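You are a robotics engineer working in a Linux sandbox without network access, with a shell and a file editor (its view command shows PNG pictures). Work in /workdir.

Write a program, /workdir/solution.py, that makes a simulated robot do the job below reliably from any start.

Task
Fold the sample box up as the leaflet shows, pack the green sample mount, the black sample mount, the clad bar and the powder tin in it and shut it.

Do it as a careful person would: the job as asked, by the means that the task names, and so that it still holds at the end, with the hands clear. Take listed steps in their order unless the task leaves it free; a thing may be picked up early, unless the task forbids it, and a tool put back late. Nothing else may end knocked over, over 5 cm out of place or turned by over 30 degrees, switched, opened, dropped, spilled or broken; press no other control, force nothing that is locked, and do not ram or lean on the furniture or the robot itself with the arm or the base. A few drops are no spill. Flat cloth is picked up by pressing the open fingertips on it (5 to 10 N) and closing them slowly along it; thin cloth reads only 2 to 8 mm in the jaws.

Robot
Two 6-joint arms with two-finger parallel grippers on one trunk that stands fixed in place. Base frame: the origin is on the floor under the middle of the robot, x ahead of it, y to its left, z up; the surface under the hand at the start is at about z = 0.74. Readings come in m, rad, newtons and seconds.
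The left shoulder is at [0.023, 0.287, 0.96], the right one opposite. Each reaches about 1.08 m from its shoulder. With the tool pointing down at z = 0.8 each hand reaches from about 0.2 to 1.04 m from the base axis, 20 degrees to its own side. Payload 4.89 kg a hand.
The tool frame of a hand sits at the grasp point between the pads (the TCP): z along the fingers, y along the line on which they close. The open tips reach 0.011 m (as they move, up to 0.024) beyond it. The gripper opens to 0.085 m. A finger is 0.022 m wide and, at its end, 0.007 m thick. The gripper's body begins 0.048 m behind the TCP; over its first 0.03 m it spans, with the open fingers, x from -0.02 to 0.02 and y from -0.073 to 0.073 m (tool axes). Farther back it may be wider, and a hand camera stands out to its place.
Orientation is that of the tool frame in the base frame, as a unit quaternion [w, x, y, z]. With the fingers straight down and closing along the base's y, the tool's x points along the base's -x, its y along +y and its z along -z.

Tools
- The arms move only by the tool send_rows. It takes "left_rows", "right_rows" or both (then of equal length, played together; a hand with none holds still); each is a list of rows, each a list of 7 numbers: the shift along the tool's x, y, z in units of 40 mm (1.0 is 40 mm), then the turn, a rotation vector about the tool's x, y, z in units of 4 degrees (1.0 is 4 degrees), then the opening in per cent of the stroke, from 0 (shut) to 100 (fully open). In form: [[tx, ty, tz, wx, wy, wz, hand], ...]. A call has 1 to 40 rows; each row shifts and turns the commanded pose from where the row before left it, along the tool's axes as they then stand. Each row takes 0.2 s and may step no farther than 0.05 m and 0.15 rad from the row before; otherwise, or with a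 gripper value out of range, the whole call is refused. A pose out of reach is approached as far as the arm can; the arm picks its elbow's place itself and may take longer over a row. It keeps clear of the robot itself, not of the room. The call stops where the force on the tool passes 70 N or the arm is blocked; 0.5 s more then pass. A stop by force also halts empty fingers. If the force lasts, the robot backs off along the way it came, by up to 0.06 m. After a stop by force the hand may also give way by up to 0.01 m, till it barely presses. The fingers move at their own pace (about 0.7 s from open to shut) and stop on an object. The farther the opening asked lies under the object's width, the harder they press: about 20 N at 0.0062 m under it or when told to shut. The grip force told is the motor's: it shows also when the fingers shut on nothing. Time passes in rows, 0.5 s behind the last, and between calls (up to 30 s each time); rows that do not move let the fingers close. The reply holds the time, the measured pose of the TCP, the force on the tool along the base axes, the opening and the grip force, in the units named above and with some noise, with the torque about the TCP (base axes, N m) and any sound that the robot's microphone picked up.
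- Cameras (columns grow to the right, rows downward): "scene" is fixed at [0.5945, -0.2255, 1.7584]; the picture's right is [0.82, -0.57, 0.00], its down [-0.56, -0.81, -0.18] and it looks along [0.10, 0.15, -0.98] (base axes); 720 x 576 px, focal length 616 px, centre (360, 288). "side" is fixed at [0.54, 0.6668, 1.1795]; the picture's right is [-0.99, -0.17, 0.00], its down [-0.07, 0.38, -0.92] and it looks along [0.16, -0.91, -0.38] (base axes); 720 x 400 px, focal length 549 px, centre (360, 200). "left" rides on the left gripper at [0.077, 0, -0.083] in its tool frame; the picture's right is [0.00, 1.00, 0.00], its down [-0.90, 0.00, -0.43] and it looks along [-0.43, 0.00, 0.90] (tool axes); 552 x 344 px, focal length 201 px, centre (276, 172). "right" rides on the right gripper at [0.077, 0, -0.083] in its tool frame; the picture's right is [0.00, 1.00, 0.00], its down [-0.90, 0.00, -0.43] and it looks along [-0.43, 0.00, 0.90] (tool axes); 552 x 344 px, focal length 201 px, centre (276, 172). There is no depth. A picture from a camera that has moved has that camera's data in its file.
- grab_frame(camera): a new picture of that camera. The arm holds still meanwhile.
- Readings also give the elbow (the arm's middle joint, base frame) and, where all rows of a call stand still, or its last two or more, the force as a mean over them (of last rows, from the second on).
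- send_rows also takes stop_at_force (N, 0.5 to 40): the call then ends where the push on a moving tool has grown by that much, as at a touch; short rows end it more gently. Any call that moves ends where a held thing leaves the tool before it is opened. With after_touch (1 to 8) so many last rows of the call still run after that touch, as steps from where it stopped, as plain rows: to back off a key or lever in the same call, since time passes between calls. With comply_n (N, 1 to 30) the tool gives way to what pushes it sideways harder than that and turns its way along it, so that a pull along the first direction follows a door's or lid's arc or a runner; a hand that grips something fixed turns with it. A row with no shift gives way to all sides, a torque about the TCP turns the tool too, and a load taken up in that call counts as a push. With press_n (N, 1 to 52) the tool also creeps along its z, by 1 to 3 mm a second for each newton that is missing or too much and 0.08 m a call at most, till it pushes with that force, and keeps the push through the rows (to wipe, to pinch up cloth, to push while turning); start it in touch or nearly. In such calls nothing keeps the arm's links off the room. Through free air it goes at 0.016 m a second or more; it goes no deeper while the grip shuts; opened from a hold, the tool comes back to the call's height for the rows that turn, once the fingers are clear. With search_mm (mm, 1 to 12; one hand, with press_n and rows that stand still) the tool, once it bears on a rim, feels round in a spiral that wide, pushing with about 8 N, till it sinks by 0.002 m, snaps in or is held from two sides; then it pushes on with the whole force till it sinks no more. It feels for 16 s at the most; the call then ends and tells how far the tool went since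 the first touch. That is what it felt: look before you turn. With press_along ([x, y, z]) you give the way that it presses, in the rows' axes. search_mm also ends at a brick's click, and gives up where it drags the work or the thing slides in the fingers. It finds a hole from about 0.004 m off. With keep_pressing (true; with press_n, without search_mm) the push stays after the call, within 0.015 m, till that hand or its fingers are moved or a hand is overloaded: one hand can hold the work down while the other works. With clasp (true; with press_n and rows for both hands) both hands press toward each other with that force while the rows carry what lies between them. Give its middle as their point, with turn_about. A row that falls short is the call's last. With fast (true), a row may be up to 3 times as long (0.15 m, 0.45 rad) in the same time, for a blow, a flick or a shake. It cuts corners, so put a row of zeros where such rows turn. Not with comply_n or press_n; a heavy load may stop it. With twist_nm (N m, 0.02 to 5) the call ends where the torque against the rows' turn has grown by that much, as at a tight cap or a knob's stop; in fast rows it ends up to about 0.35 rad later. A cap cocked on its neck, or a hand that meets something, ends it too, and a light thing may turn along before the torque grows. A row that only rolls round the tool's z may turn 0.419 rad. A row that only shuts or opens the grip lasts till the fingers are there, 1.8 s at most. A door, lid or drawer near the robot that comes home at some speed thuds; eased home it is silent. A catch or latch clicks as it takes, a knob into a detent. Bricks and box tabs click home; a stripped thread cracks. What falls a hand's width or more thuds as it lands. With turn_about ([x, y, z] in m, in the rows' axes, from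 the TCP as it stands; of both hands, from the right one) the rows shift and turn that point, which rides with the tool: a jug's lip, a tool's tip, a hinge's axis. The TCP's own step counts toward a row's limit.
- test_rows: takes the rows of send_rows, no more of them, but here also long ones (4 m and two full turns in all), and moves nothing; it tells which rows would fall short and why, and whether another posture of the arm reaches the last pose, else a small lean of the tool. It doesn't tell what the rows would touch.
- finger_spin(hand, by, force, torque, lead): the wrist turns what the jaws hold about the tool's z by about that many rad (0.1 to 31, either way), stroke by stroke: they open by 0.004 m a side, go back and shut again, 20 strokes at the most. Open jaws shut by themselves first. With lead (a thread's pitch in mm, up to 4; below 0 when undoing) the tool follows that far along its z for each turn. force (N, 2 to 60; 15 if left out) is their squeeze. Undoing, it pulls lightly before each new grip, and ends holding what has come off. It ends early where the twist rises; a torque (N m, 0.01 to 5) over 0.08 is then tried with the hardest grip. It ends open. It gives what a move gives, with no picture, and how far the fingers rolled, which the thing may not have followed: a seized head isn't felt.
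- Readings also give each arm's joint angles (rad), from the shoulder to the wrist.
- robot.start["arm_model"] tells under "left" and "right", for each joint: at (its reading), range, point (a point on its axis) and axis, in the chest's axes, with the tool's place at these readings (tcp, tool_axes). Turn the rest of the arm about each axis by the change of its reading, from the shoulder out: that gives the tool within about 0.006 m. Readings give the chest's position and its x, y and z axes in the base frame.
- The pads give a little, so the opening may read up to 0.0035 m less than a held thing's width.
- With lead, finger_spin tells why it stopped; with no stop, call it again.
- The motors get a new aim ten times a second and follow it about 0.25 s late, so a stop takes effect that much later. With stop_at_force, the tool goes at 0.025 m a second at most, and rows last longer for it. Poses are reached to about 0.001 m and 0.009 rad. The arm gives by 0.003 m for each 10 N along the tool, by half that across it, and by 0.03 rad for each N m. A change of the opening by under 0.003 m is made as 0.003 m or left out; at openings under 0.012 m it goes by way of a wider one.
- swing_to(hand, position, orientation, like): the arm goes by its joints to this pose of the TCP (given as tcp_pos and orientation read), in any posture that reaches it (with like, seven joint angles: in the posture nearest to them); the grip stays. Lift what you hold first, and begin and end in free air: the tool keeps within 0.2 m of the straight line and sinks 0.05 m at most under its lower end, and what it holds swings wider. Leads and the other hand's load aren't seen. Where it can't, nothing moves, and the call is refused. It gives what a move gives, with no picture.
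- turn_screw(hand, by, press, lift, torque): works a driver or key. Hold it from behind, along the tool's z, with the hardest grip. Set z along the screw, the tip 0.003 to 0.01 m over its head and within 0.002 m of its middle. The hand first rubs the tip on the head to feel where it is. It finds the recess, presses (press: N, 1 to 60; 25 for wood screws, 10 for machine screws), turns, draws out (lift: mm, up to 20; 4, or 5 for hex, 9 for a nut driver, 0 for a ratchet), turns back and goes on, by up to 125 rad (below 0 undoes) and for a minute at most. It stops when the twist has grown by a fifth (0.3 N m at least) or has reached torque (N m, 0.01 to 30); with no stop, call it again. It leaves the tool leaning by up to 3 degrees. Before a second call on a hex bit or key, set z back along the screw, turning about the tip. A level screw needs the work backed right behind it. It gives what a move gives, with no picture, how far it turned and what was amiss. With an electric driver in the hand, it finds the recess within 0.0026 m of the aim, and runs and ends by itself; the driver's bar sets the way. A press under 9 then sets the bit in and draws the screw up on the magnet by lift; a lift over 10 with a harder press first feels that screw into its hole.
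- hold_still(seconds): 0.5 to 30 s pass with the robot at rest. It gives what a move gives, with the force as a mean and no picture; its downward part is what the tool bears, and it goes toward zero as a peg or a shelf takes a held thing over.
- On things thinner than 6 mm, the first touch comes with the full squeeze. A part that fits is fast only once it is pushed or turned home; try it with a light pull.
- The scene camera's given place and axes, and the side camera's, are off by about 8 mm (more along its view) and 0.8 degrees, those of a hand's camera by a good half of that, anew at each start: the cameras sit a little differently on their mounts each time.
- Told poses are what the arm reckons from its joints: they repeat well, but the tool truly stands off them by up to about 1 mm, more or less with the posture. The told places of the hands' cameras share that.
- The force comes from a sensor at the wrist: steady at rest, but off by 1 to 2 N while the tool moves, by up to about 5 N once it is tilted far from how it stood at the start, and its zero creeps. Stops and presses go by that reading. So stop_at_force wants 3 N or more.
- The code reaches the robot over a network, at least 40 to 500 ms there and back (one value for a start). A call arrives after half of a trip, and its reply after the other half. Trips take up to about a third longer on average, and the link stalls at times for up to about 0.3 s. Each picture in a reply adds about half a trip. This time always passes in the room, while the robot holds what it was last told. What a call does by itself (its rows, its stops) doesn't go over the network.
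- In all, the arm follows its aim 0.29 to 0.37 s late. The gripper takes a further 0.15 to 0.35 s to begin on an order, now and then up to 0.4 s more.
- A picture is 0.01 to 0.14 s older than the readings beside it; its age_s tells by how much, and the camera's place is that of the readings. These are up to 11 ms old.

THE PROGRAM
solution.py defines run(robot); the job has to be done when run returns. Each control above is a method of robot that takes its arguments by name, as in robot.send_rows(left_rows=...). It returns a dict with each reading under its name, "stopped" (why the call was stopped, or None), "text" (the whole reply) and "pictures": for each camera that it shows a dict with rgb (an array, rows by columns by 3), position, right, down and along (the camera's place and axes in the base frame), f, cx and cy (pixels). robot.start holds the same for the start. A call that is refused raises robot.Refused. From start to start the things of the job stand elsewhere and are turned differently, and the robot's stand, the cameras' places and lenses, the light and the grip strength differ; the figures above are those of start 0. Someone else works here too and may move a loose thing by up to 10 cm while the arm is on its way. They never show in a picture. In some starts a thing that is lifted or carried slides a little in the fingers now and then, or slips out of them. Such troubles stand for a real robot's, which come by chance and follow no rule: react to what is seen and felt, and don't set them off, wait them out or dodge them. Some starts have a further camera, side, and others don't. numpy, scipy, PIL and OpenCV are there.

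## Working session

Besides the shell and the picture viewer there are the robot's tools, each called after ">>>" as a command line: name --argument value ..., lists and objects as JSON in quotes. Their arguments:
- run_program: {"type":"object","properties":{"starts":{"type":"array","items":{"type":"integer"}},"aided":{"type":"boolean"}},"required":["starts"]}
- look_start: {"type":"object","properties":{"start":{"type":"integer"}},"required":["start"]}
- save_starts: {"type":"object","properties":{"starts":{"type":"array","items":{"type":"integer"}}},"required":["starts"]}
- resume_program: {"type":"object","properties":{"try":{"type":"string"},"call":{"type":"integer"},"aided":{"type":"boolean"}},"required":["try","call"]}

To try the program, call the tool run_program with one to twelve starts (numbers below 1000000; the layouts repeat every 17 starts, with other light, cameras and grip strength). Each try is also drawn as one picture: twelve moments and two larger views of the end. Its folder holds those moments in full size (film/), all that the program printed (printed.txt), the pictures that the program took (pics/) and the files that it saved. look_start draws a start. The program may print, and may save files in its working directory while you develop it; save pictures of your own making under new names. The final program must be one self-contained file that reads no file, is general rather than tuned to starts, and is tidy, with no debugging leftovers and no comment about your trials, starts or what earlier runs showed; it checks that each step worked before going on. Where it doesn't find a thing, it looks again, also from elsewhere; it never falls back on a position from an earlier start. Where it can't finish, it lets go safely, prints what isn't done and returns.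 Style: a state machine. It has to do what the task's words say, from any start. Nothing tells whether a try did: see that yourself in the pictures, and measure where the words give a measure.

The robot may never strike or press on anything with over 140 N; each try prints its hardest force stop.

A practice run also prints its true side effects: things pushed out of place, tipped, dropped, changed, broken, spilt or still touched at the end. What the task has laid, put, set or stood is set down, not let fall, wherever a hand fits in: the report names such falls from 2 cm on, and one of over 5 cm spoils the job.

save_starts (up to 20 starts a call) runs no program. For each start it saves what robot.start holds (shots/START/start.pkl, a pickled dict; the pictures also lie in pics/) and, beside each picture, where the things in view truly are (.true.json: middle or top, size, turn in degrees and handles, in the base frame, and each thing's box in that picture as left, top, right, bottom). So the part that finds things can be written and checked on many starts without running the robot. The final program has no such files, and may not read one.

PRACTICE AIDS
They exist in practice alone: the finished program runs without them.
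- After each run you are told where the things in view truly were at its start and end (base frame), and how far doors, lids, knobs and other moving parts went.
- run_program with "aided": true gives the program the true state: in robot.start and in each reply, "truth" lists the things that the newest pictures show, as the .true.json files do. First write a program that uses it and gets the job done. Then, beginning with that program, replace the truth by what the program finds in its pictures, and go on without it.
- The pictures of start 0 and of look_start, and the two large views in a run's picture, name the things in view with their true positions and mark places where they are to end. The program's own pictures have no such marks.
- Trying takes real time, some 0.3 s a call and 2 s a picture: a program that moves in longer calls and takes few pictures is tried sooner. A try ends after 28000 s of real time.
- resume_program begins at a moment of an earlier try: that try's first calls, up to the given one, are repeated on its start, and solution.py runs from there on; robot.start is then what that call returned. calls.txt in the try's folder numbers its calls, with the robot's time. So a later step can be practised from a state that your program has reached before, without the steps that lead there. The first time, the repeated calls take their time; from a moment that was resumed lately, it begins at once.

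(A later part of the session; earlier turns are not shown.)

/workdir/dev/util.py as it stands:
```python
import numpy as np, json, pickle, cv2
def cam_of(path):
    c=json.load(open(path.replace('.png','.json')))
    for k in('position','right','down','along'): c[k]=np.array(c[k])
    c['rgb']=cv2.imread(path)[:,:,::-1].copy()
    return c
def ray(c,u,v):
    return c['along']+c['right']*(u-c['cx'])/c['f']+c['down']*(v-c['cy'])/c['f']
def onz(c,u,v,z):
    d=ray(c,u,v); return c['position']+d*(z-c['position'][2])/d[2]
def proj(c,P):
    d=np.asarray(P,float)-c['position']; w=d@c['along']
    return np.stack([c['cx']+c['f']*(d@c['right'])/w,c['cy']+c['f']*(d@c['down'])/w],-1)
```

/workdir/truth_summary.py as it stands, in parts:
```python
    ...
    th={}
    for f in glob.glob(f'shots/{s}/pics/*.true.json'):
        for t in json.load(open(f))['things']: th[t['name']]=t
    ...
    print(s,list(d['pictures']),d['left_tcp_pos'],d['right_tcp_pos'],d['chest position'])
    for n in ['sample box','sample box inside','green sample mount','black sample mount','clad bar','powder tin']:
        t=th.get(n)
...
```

View /tmp/a.png

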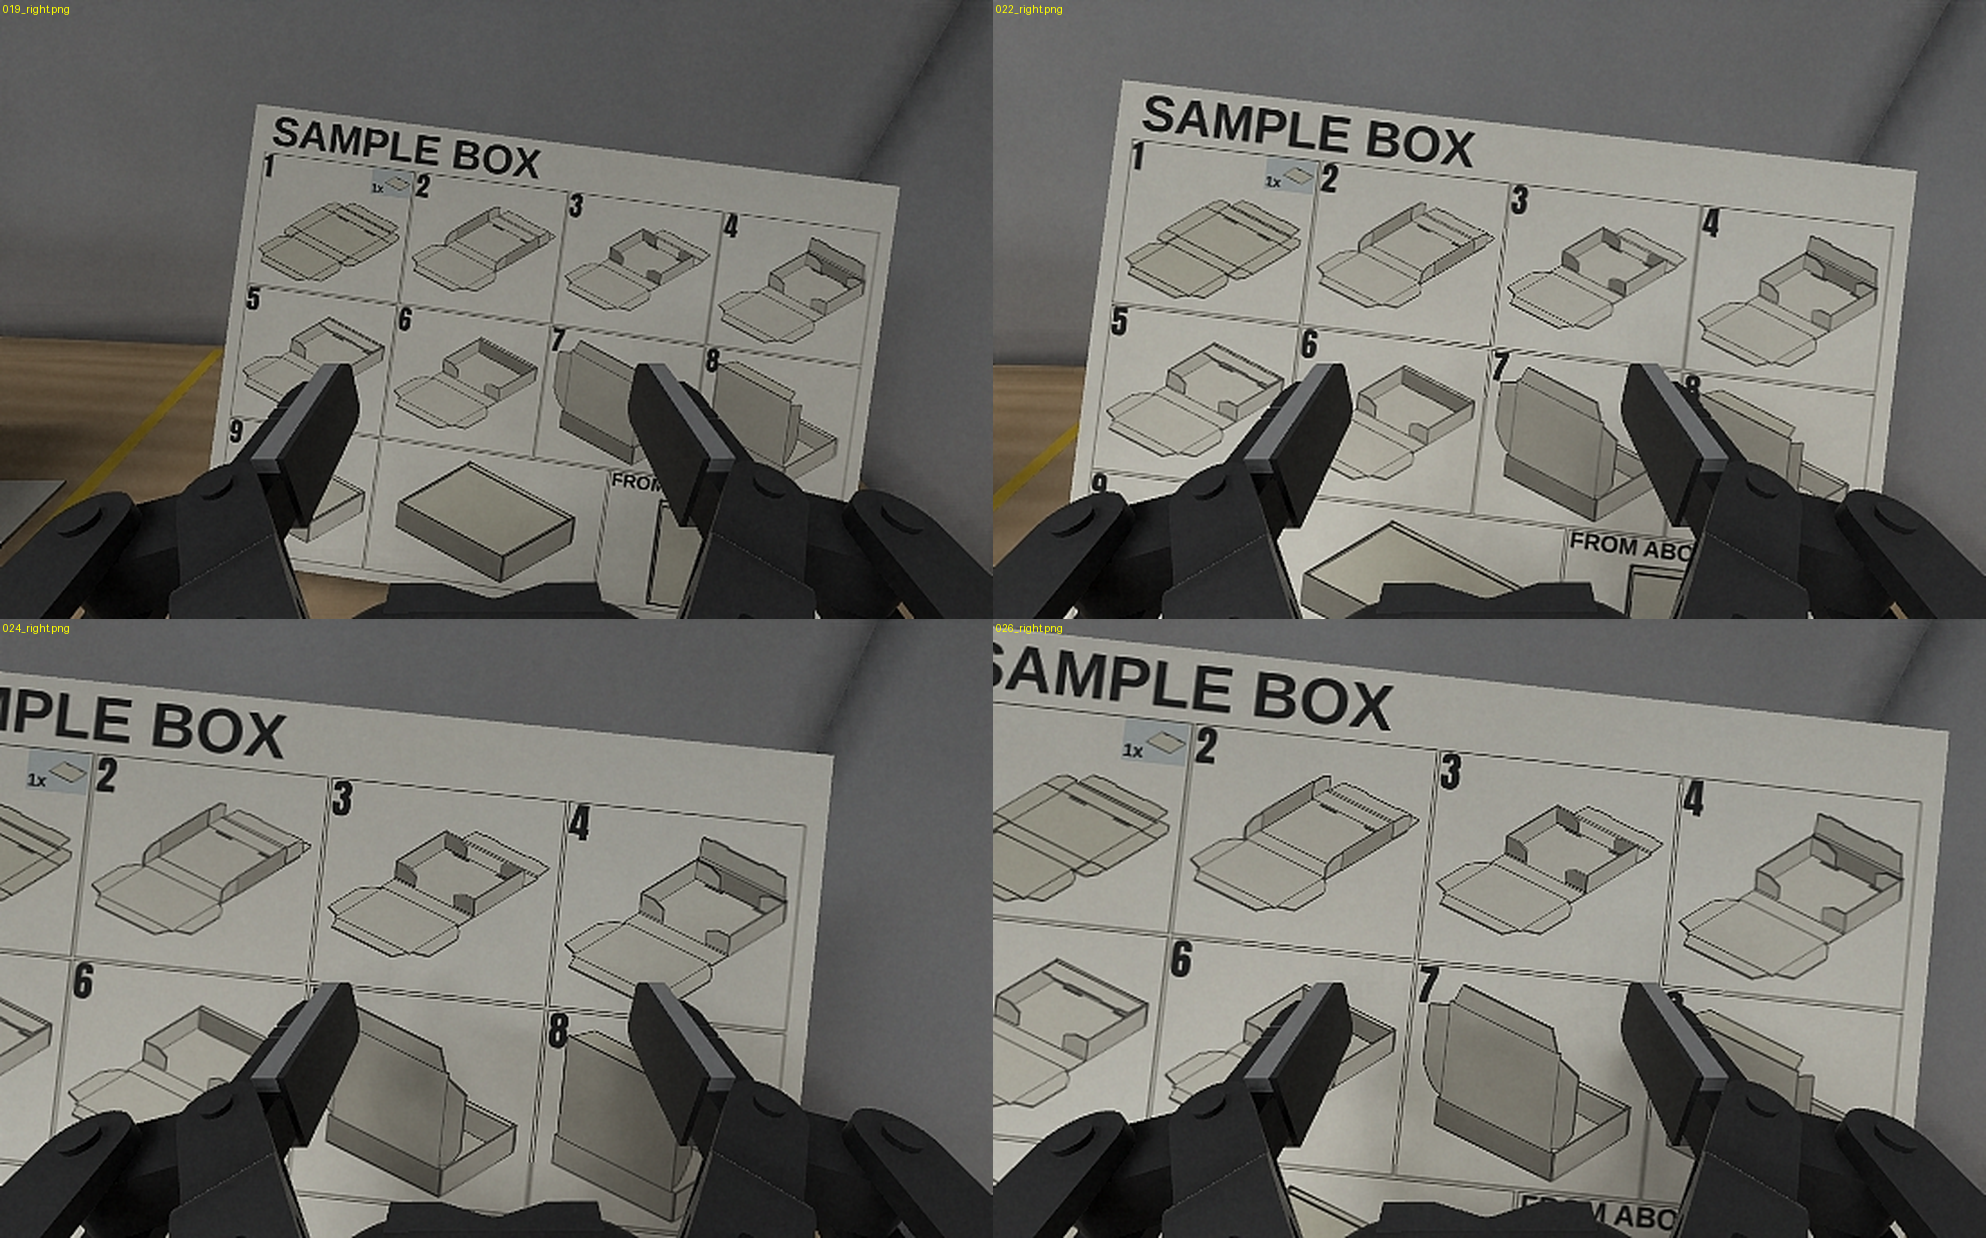

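View /tmp/b.png

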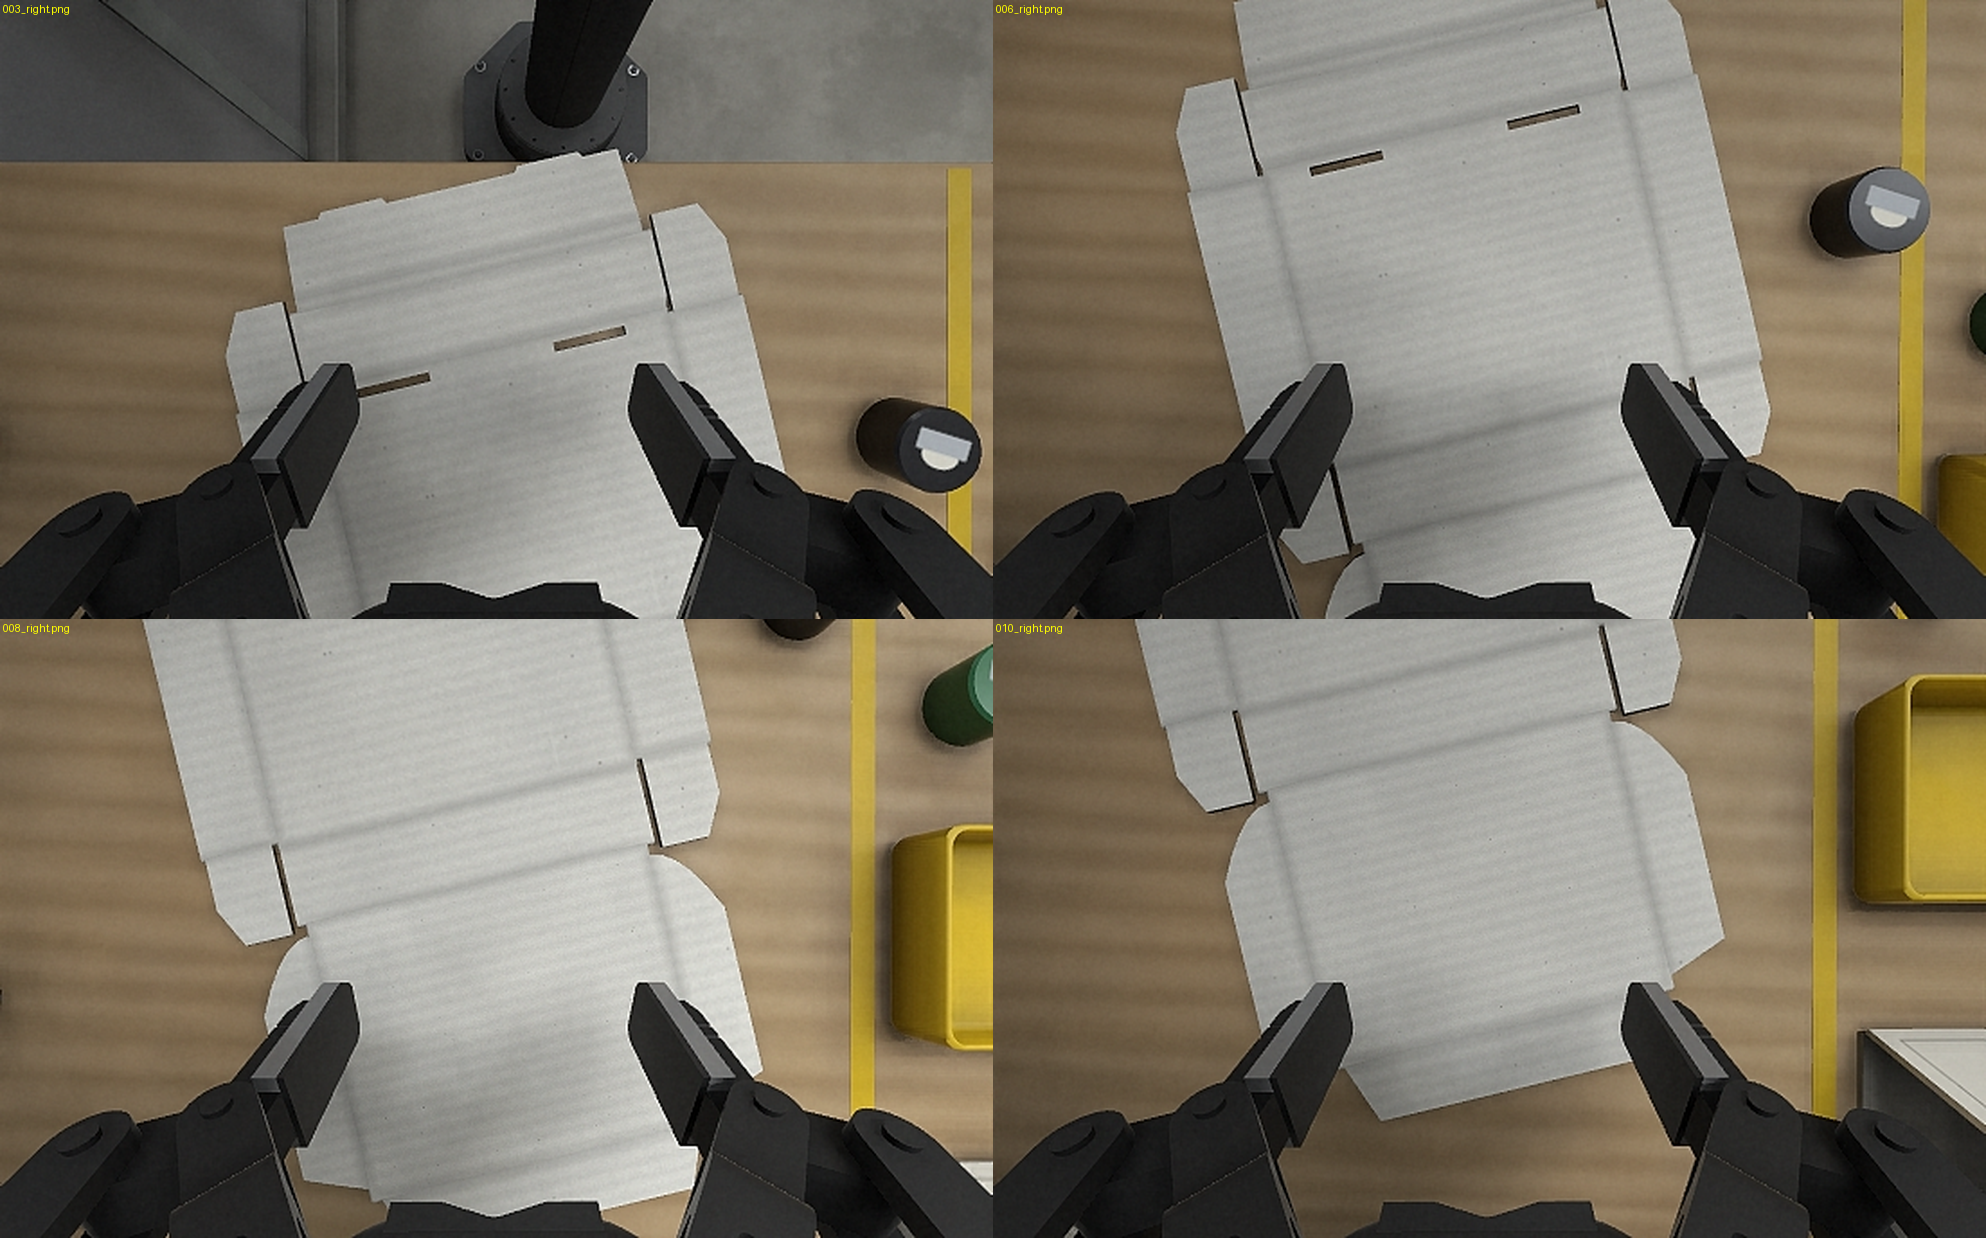

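```bash
cd /workdir; python3 - <<'E'
import sys; sys.path.insert(0,'dev')
from util import *
import json
th={}
import glob
for s in (8,0,1,2,3,4,5,6):
    th={}
    for f in glob.glob(f'shots/{s}/pics/*.true.json'):
        for t in json.load(open(f))['things']: th[t['name']]=t
    b=th['sample box']; yaw=np.radians(b['yaw']+90)
    for n,t in th.items():
        if 'axis' in t and 'front wall' in n: a=t['axis']; 
    ex=np.array([np.cos(yaw),np.sin(yaw)]); ey=np.array([-ex[1],ex[0]])
    c=np.array(b['centre'][:2])
    L=lambda p:np.round([(np.array(p[:2])-c)@ex*1000,(np.array(p[:2])-c)@ey*1000],0)
    print(s)
    for n,t in sorted(th.items()):
        if 'pivot' in t: print('  ',n,'c',L(t['centre']),'piv',L(t['pivot']),t['pivot'][2],'h',[L(h) for h in t.get('handles',[])])
# rectify
c0=np.array([0.570,-0.135]); yaw=np.radians(13.3); ex=np.array([np.cos(yaw),np.sin(yaw)]); ey=np.array([-ex[1],ex[0]])
S=4
X,Y=np.meshgrid(np.arange(-180*S,310*S)/S/1000,np.arange(150*S,-150*S,-1)/S/1000)
P=np.dstack([c0[0]+X*ex[0]+Y*ey[0],c0[1]+X*ex[1]+Y*ey[1],X*0+0.743])
out=np.zeros(X.shape+(3,),np.uint8)
for n,(a,b) in zip(['003','006','008','010'],[(-1,-0.1),(-0.1,0.04),(0.04,0.17),(0.17,1)]):
    c=cam_of(f'runs/002_start8/pics/{n}_right.png')
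    uv=proj(c,P).astype(np.float32)
    im=cv2.remap(c['rgb'],uv[...,0]-.5,uv[...,1]-.5,cv2.INTER_CUBIC)
    m=(X>=a)&(X<b); out[m]=im[m]
for x in range(-180,310,20):
    cv2.line(out,((x+180)*S,0),((x+180)*S,15),(255,0,0),1); cv2.putText(out,str(x),((x+180)*S-12,30),0,.45,(255,0,0))
    for y in range(-140,150,20): cv2.circle(out,((x+180)*S,(150-y)*S),1,(255,0,0),-1)
for y in range(-140,150,20): cv2.putText(out,str(y),(2,(150-y)*S+4),0,.45,(255,0,0))
cv2.imwrite('/tmp/a.png',out[:,:,::-1])
E
```

```text
8
   sample box front wall c [-97.  -0.] piv [-76.  -1.] 0.741 h []
   sample box inner wall c [-142.   -0.] piv [-122.   -1.] 0.741 h [array([-152.,   -1.])]
   sample box left back ear c [ 96. 111.] piv [ 73. 112.] 0.741 h [array([111., 104.])]
   sample box left side c [ -0. 111.] piv [-0. 91.] 0.741 h []
   sample box right front ear c [ -96. -111.] piv [ -72. -113.] 0.741 h [array([-115., -107.])]
   sample box right side c [   1. -111.] piv [  0. -91.] 0.741 h []
   sample box wall top c [-119.   -0.] piv [-115.   -0.] 0.741 h []
0
   sample box front wall c [-97.   0.] piv [-77.   1.] 0.741 h []
   sample box inner wall c [-142.    1.] piv [-123.    1.] 0.741 h [array([-153.,    1.])]
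   sample box left front ear c [-96. 112.] piv [-73. 112.] 0.741 h [array([-115.,  103.])]
   sample box left side c [  0. 111.] piv [ 1. 91.] 0.741 h []
   sample box right back ear c [  94. -112.] piv [  72. -112.] 0.741 h [array([ 111., -108.])]
   sample box right front ear c [ -98. -110.] piv [ -74. -112.] 0.741 h [array([-117., -106.])]
   sample box right side c [  -1. -111.] piv [ -1. -92.] 0.741 h []
   sample box wall top c [-119.    1.] piv [-116.    0.] 0.741 h []
1
   sample box left back ear c [ 96. 111.] piv [ 73. 112.] 0.741 h [array([112., 102.])]
   sample box left front ear c [-97. 110.] piv [-73. 112.] 0.741 h [array([-116.,  102.])]
   sample box left side c [ -0. 111.] piv [ 0. 91.] 0.741 h []
   sample box right back ear c [  95. -111.] piv [  73. -113.] 0.741 h [array([ 111., -107.])]
   sample box right front ear c [ -97. -112.] piv [ -73. -113.] 0.741 h [array([-116., -107.])]
   sample box right side c [   0. -112.] piv [ -0. -92.] 0.741 h []
   sample box wall top c [-119.   -1.] piv [-115.    0.] 0.741 h []
2
   sample box front wall c [-96.   1.] piv [-77.   1.] 0.741 h []
   sample box inner wall c [-142.    1.] piv [-123.    1.] 0.741 h [array([-154.,    2.])]
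   sample box left front ear c [-97. 112.] piv [-73. 113.] 0.741 h [array([-115.,  104.])]
   sample box left side c [  0. 111.] piv [ 1. 92.] 0.741 h []
   sample box right front ear c [ -99. -110.] piv [ -75. -111.] 0.741 h [array([-117., -106.])]
   sample box right side c [  -2. -111.] piv [ -1. -91.] 0.741 h []
   sample box wall top c [-120.    1.] piv [-116.    1.] 0.741 h []
3
   sample box front wall c [-96.   1.] piv [-77.   0.] 0.741 h []
   sample box inner wall c [-141.    0.] piv [-122.    1.] 0.741 h [array([-152.,    1.])]
   sample box left front ear c [-97. 112.] piv [-73. 112.] 0.741 h [array([-115.,  103.])]
   sample box left side c [  1. 111.] piv [ 0. 92.] 0.741 h []
   sample box right front ear c [ -98. -111.] piv [ -73. -112.] 0.741 h [array([-116., -107.])]
   sample box right side c [  -1. -111.] piv [ -0. -92.] 0.741 h []
   sample box wall top c [-119.    0.] piv [-116.    0.] 0.741 h []
4
   sample box left back ear c [ 94. 111.] piv [ 72. 112.] 0.742 h [array([110., 103.])]
   sample box left lid wing c [189. 103.] piv [187.  88.] 0.741 h [array([197., 111.])]
   sample box left side c [ -1. 111.] piv [-1. 91.] 0.742 h []
   sample box right back ear c [  96. -111.] piv [  74. -111.] 0.742 h [array([ 112., -106.])]
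   sample box right front ear c [ -97. -111.] piv [ -73. -113.] 0.742 h [array([-115., -108.])]
   sample box right lid wing c [ 191. -100.] piv [188. -85.] 0.741 h [array([ 199., -109.])]
   sample box right side c [   1. -111.] piv [  0. -92.] 0.742 h []
5
   sample box front wall c [-96.   1.] piv [-76.   0.] 0.742 h []
   sample box inner wall c [-142.    1.] piv [-123.    1.] 0.742 h [array([-152.,    0.])]
   sample box left front ear c [-98. 111.] piv [-73. 112.] 0.742 h [array([-115.,  103.])]
   sample box left side c [  1. 111.] piv [ 0. 92.] 0.742 h []
   sample box right back ear c [  95. -111.] piv [  72. -112.] 0.742 h [array([ 111., -107.])]
   sample box right front ear c [ -98. -110.] piv [ -74. -111.] 0.742 h [array([-116., -106.])]
   sample box right side c [   0. -111.] piv [ -0. -91.] 0.742 h []
   sample box wall top c [-119.    0.] piv [-115.    0.] 0.742 h []
6
   sample box back wall c [96.  1.] piv [76.  1.] 0.741 h []
   sample box left back ear c [ 94. 112.] piv [ 72. 113.] 0.741 h [array([111., 104.])]
   sample box left front ear c [-98. 110.] piv [-74. 111.] 0.741 h [array([-116.,  102.])]
   sample box left lid wing c [189. 103.] piv [186.  89.] 0.741 h [array([197., 112.])]
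   sample box left side c [ -1. 112.] piv [-1. 92.] 0.741 h []
   sample box lid c [187.   2.] piv [115.   1.] 0.741 h []
   sample box right front ear c [ -96. -112.] piv [ -73. -112.] 0.741 h [array([-115., -107.])]
```

View /tmp/a.png

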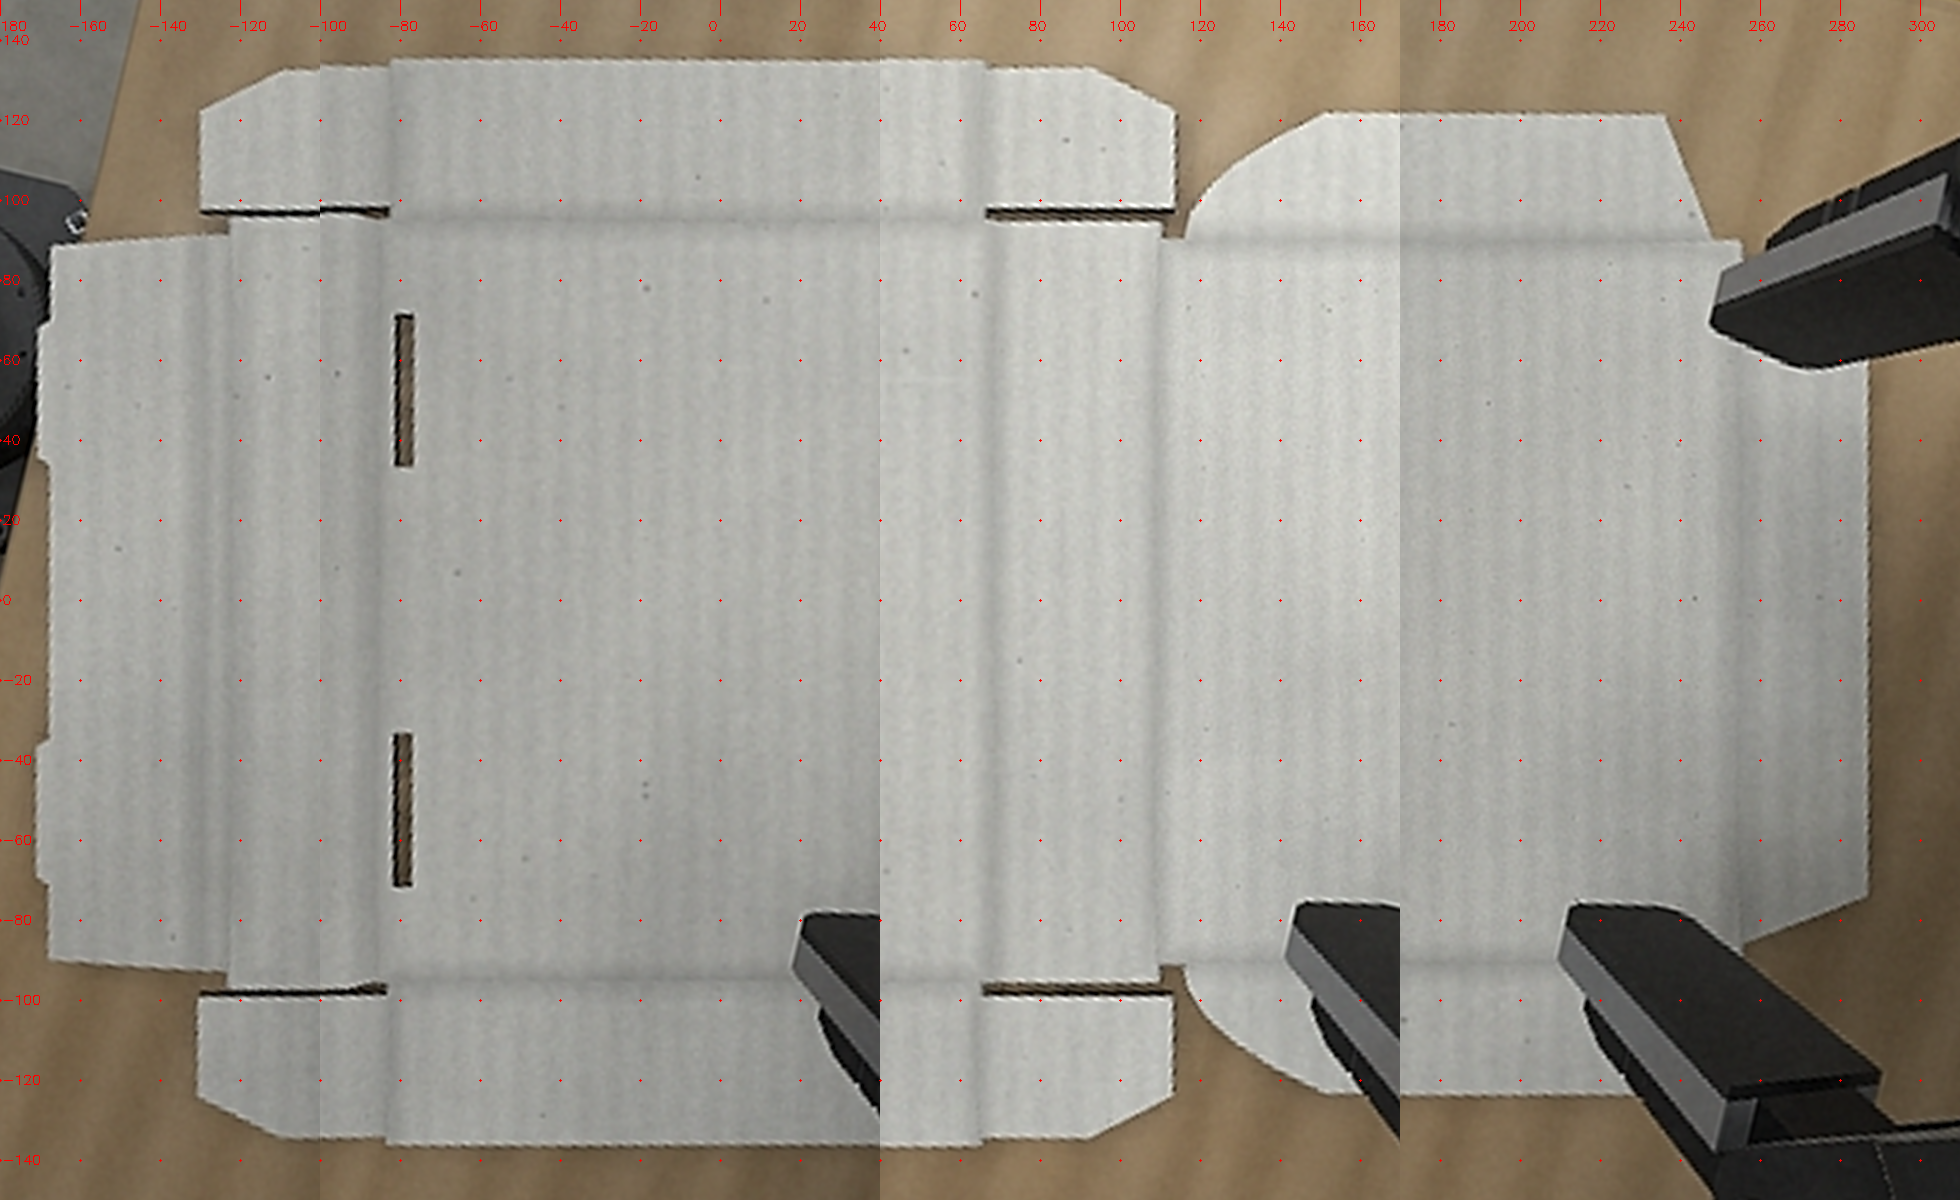

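```bash
cd /workdir; cat > dev/lib.py <<'E'
import numpy as np, cv2, json, pickle
from scipy.spatial.transform import Rotation as Rot
np.set_printoptions(precision=4,suppress=True,linewidth=160)
MM=1e-3
def q2R(q): return Rot.from_quat([q[1],q[2],q[3],q[0]]).as_matrix()
def R2q(R):
    x,y,z,w=Rot.from_matrix(R).as_quat(); return [float(w),float(x),float(y),float(z)]
def unit(v): v=np.asarray(v,float); return v/np.linalg.norm(v)
def frame(z,y):
    z=unit(z); y=np.asarray(y,float); y=unit(y-z*(y@z)); return np.stack([np.cross(y,z),y,z],1)
def rot(axis,deg): return Rot.from_rotvec(unit(axis)*np.radians(deg)).as_matrix()
X,Y,Z=np.eye(3)
def tipz(g):
    half=0.0427*g/100
    y=half-0.0057
    return 0.011+np.sqrt(0.0575**2-y*y)-0.044
def down(cam_deg,lean_to=0,lean=0):
    """tool down, camera side toward heading cam_deg; body leaning toward heading lean_to"""
    a=np.radians(cam_deg); x=np.array([np.cos(a),np.sin(a),0]); R=np.stack([x,np.cross(-Z,x),-Z],1)
    b=np.radians(lean_to); d=np.array([np.cos(b),np.sin(b),0])
    return rot(np.cross(Z,d),lean)@R
def corners(g):
    h=0.0427*g/100; t=tipz(g)
    return np.array([[x,s*y,t] for x in(-.011,.011) for s in(-1,1) for y in(h,h+.007)])
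def support(R,g,d,soft=1e-5):
    c=corners(g); v=(c@R.T)@unit(d); return c[v>v.max()-0.0007].mean(0)
class Bot:
    def __init__(s,robot):
        s.r=robot; s.last=robot.start; s.g={};s.p={};s.R={}; s.n=0
        for h in('left','right'):
            s.sync(h); s.g[h]=float(np.clip(s.last[h+'_opening']/0.0853*100,0,100))
            if s.g[h]<2: s.g[h]=0
        s.o=np.zeros(3); s.B=np.eye(3); s.th={}
    def meas(s,h): return np.array(s.last[h+'_tcp_pos']),q2R(s.last[h+'_orientation'])
    def sync(s,h): s.p[h],s.R[h]=s.meas(h)
    def force(s,h): return s.B.T@np.array(s.last[h+'_contact_force'])
    def setbox(s,x,y,yaw):
        s.o=np.array([x,y,0.74]); s.B=rot(Z,yaw)
    def W(s,pt,R,g,off=None):
        """box-frame point (mm) of tool point off -> world pose"""
        if off is None: off=np.array([0,0,tipz(g)])
        Rw=s.B@R
        return (s.o+s.B@(np.array(pt,float)*MM)-Rw@off,Rw,g)
    def loc(s,h,off=None,cmd=False):
        p,R=(s.p[h],s.R[h]) if cmd else s.meas(h)
        if off is None: off=np.array([0,0,tipz(s.g[h])])
        return s.B.T@(p+R@off-s.o)/MM
    def dense(s,h,way,step,ang):
        out=[]; p0,R0,g0=s.p[h],s.R[h],s.g[h]
        for p,R,g in way:
            rv=Rot.from_matrix(R0.T@R).as_rotvec()
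            n=int(max(1,np.ceil(np.linalg.norm(p-p0)/step-1e-6),np.ceil(np.linalg.norm(rv)/ang)))
            for i in range(1,n+1): out.append((p0+(p-p0)*i/n,R0@Rot.from_rotvec(rv*i/n).as_matrix(),g0+(g-g0)*i/n))
            p0,R0,g0=p,R,g
        return out
    def go(s,step=0.04,ang=0.14,tag='',left=None,right=None,**k):
        D={h:s.dense(h,w,step,ang) for h,w in(('left',left),('right',right)) if w}
        n=max(map(len,D.values()))
        for d in D.values(): d+= [d[-1]]*(n-len(d))
        for a in range(0,n,40):
            args={}
            for h,d in D.items():
                rows=[]
                for p,R,g in d[a:a+40]:
                    rows.append([*map(float,s.R[h].T@(p-s.p[h])/0.04),*map(float,np.degrees(Rot.from_matrix(s.R[h].T@R).as_rotvec())/4),float(np.clip(g,0,100))])
                    s.p[h],s.R[h],s.g[h]=p,R,g
                args[h+'_rows']=rows
            s.last=s.r.send_rows(**args,**k); s.n+=1
            extra=[l for l in s.last['text'].split('\n') if not l.startswith(('left_','right_','chest','clock','left joints','right joints'))]
            msg=f'#{s.n} {tag}'
            for h in('left','right'):
                p,R=s.meas(h); e=s.B.T@(p-s.p[h])/MM; ea=np.degrees(Rot.from_matrix(R.T@s.R[h]).magnitude())
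                if h in D: msg+=f' | {h[0]} tip {np.round(s.loc(h),1)} e {np.round(e,1)} {ea:.1f} F {np.round(s.force(h),1)} o {s.last[h+"_opening"]*1000:.1f}'
                else: msg+=f' | {h[0]} F {np.round(s.force(h),1)}'
                if h in D and (s.last['stopped'] or np.linalg.norm(e)>12): s.sync(h)
            print(msg,*extra)
            if s.last['stopped']: break
        return s.last
    def snap(s,*cams):
        for c in cams:
            r=s.r.grab_frame(camera=c); s.n+=1
            for t in r.get('truth',[]) or []: s.th[t['name']]=t
        if r.get('truth'):
            print('   truth',s.n,{n.replace('sample box ',''):t['now'] for n,t in sorted(s.th.items()) if 'now' in t},[(t['centre'],t['yaw'],t['tilt']) for n,t in s.th.items() if n=='sample box'])
        return r
    def touch(s,h,d,dist,f=4,step=0.003):
        d=s.B@unit(d)
        return s.go(step=step,tag='touch',stop_at_force=f,**{h:[(s.p[h]+d*dist*MM,s.R[h],s.g[h])]})
    def rel(s,h,d,step=0.04,g=None,tag='rel',**k):
        return s.go(step=step,tag=tag,**{h:[(s.p[h]+s.B@np.array(d,float)*MM,s.R[h],s.g[h] if g is None else g)]},**k)
E
cat > dev/mk.sh <<'E'
#!/bin/bash
cat /workdir/dev/lib.py - > /workdir/solution.py
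E
chmod +x dev/mk.sh; dev/mk.sh <<'E'
def run(robot):
    b=Bot(robot); b.setbox(0.570,-0.135,13.3)
    RL=down(180,90,25)
    RR=down(-90)
    b.go(left=[b.W([0,60,150],RL,0)],right=[b.W([0,-145,120],RR,0)])
    b.go(left=[b.W([0,20,15],RL,0)],right=[b.W([0,-146,10],RR,0)])
    print(b.last['text'])
    b.touch('left',-Z,20); print(b.last['text'])
    b.rel('left',[0,0,-2])
    b.touch('right',-Z,20)
    z0=b.loc('right')[2]
    b.rel('right',[0,0,1.5])
    b.rel('right',[0,0,0])
    b.snap('scene','right','left','side')
    b.touch('right',Y,10,f=3,step=0.001)
    b.rel('right',[0,0,0])
    b.rel('right',[0,0.3,3],step=0.001)
    b.snap('right')
    b.rel('right',[0,0.8,4],step=0.001)
    b.snap('right')
    b.rel('right',[0,2,5],step=0.001)
    b.snap('right')
    b.rel('right',[0,3,5],step=0.001)
    b.snap('right','left')
    b.rel('right',[0,10,0],step=0.002)
    b.snap('right','left')
    b.rel('right',[0,10,0],step=0.002)
    b.snap('right','left')
    b.rel('right',[0,10,5],step=0.002)
    b.snap('right','left','scene','side')
    b.rel('right',[0,-40,0],step=0.005)
    b.snap('right','left','scene','side')
E
```

```text
(no output)
```

>>> run_program --starts '[8]' --aided true

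```text
start 8: the program ran to its end; ended at 44 s after 38 calls; force stops 0; side effects: lab box is still touched; picture: runs/003_start8/film.png
truly, at the start (base frame, m): sample box middle [0.57, -0.135, 0.741], turned -77.0 degrees; green sample mount middle [0.594, 0.137, 0.75], turned -100.0 degrees; sample box inside top [0.572, -0.135, 0.743], turned -77.0 degrees; black sample mount middle [0.541, 0.054, 0.75], turned -107.0 degrees; clad bar middle [0.534, -0.432, 0.749], turned -110.0 degrees; powder tin middle [0.74, -0.37, 0.752], turned -47.0 degrees; outer cone middle [0.63, 0.315, 0.876], turned -90.0 degrees; sample box right front ear middle [0.501, -0.265, 0.741], turned to 0.0 degrees (shut 90.0, open 0.0); union nut middle [0.63, 0.315, 0.839], turned -90.0 degrees; sample box inner wall middle [0.432, -0.167, 0.741], turned to 0.0 degrees (shut 90.0, open 0.0); sample box right side middle [0.596, -0.243, 0.741], turned to 0.0 degrees (shut 90.0, open 0.0); sample box wall top middle [0.454, -0.162, 0.741], turned to 0.0 degrees (shut 90.0, open 0.0); sample box front wall middle [0.476, -0.157, 0.741], turned to -0.0 degrees (shut 90.0, open 0.0); sample box left side middle [0.545, -0.027, 0.741], turned to 0.0 degrees (shut 90.0, open 0.0); sample box left back ear middle [0.638, -0.005, 0.741], turned to 0.0 degrees (shut 90.0, open 0.0); scrap tray middle [0.71, 0.16, 0.752], turned -90.0 degrees
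truly, at the end (base frame, m): sample box middle [0.569, -0.129, 0.741], turned -77.0 degrees; green sample mount middle [0.594, 0.137, 0.75], turned -100.0 degrees; sample box inside top [0.571, -0.129, 0.743], turned -77.0 degrees; black sample mount middle [0.541, 0.054, 0.75], turned -107.0 degrees; clad bar middle [0.534, -0.432, 0.749], turned -110.0 degrees; powder tin middle [0.74, -0.37, 0.752], turned -47.0 degrees; sample box right side middle [0.594, -0.238, 0.742], turned to 0.0 degrees (shut 90.0, open 0.0); sample box left side middle [0.545, -0.021, 0.742], turned to 0.0 degrees (shut 90.0, open 0.0); sample box front wall middle [0.475, -0.151, 0.741], turned to 0.0 degrees (shut 90.0, open 0.0); sample box back wall middle [0.663, -0.108, 0.741], turned to 0.0 degrees (shut 90.0, open 0.0); sample box right back ear middle [0.687, -0.216, 0.742], turned to 0.0 degrees (shut 90.0, open 0.0); sample box right front ear middle [0.499, -0.259, 0.742], turned to 0.0 degrees (shut 90.0, open 0.0); sample box wall top middle [0.453, -0.156, 0.741], turned to -0.0 degrees (shut 90.0, open 0.0); sample box left front ear middle [0.45, -0.043, 0.742], turned to -0.0 degrees (shut 90.0, open 0.0); sample box left back ear middle [0.638, 0.0, 0.742], turned to 0.0 degrees (shut 90.0, open 0.0); sample box inner wall middle [0.431, -0.161, 0.741], turned to -0.0 degrees (shut 90.0, open 0.0)
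truly, parts that move: sample box right front ear turns from 90 (shut) to 0 (open) degrees: 0 at the start, 0 to 0 on the way, 0 at the end; sample box inner wall turns from 90 (shut) to 0 (open) degrees: 0 at the start, 0 to 0 on the way, -0 at the end; sample box right side turns from 90 (shut) to 0 (open) degrees: 0 at the start, 0 to 0 on the way, 0 at the end; sample box wall top turns from 90 (shut) to 0 (open) degrees: 0 at the start, 0 to 0 on the way, -0 at the end; sample box front wall turns from 90 (shut) to 0 (open) degrees: -0 at the start, -0 to -0 on the way, 0 at the end; sample box left side turns from 90 (shut) to 0 (open) degrees: 0 at the start, 0 to 0 on the way, 0 at the end; sample box left back ear turns from 90 (shut) to 0 (open) degrees: 0 at the start, 0 to 0 on the way, 0 at the end; sample box right back ear turns from 90 (shut) to 0 (open) degrees: 0 at the start, 0 to 0 on the way, 0 at the end
.6    7.6] e [ 0.4 -0.4 -0.7] 0.2 F [-0.6 -0.6  1.2] o 0.0
   truth 17 {'back wall': 0.0, 'front wall': 0.0, 'inner wall': -0.0, 'left back ear': 0.0, 'left front ear': 0.0, 'left side': 0.0, 'right back ear': 0.0, 'right front ear': 0.0, 'right side': 0.0, 'wall top': -0.0} [([0.569, -0.129, 0.741], -77.0, 0)]
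#18 rel | l F [ 0.5 -0.3  0.5] | r tip [   0.7 -132.5   12.6] e [ 0.8 -0.2 -0.7] 0.0 F [-0.5 -0.2  1. ] o 0.0
   truth 19 {'back wall': 0.0, 'front wall': 0.0, 'inner wall': -0.0, 'left back ear': 0.0, 'left front ear': -0.0, 'left side': 0.0, 'right back ear': 0.0, 'right front ear': 0.0, 'right side': 0.0, 'wall top': -0.0} [([0.569, -0.129, 0.741], -77.0, 0)]
#20 rel | l F [ 0.7 -0.3  0.5] | r tip [   0.4 -129.4   17.6] e [ 0.5 -0.2 -0.7] 0.0 F [ 0.3 -0.5  1.7] o 0.0
   truth 22 {'back wall': 0.0, 'front wall': 0.0, 'inner wall': -0.0, 'left back ear': 0.0, 'left front ear': -0.0, 'left side': 0.0, 'right back ear': 0.0, 'right front ear': 0.0, 'right side': 0.0, 'wall top': -0.0} [([0.569, -0.129, 0.741], -77.0, 0)]
#23 rel | l F [ 0.7 -0.3  0.6] | r tip [   0.3 -119.2   17.7] e [ 0.4  0.  -0.6] 0.0 F [-0.5 -0.9  1.2] o 0.0
   truth 25 {'back wall': 0.0, 'front wall': 0.0, 'inner wall': -0.0, 'left back ear': 0.0, 'left front ear': -0.0, 'left side': 0.0, 'right back ear': 0.0, 'right front ear': 0.0, 'right side': 0.0, 'wall top': -0.0} [([0.569, -0.129, 0.741], -77.0, 0)]
#26 rel | l F [ 0.5 -0.2  0.5] | r tip [   0.5 -109.2   17.7] e [ 0.6  0.  -0.6] 0.0 F [-0.2 -0.6  0.3] o 0.0
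   truth 28 {'back wall': 0.0, 'front wall': 0.0, 'inner wall': -0.0, 'left back ear': 0.0, 'left front ear': -0.0, 'left side': 0.0, 'right back ear': 0.0, 'right front ear': 0.0, 'right side': 0.0, 'wall top': -0.0} [([0.569, -0.129, 0.741], -77.0, 0)]
#29 rel | l F [ 0.2 -0.3  0.6] | r tip [ -0.1 -99.3  22. ] e [-0.  -0.1 -1.3] 0.0 F [-0.1 -0.1  0.7] o 0.0
   truth 33 {'back wall': 0.0, 'front wall': 0.0, 'inner wall': -0.0, 'left back ear': 0.0, 'left front ear': -0.0, 'left side': 0.0, 'right back ear': 0.0, 'right front ear': 0.0, 'right side': 0.0, 'wall top': -0.0} [([0.569, -0.129, 0.741], -77.0, 0)]
#34 rel | l F [ 0.3 -0.1  0.5] | r tip [   0.6 -139.    22.5] e [ 0.7  0.2 -0.8] 0.0 F [-0.2  0.   1.4] o 0.0
   truth 38 {'back wall': 0.0, 'front wall': 0.0, 'inner wall': -0.0, 'left back ear': 0.0, 'left front ear': -0.0, 'left side': 0.0, 'right back ear': 0.0, 'right front ear': 0.0, 'right side': 0.0, 'wall top': -0.0} [([0.569, -0.129, 0.741], -77.0, 0)]
```

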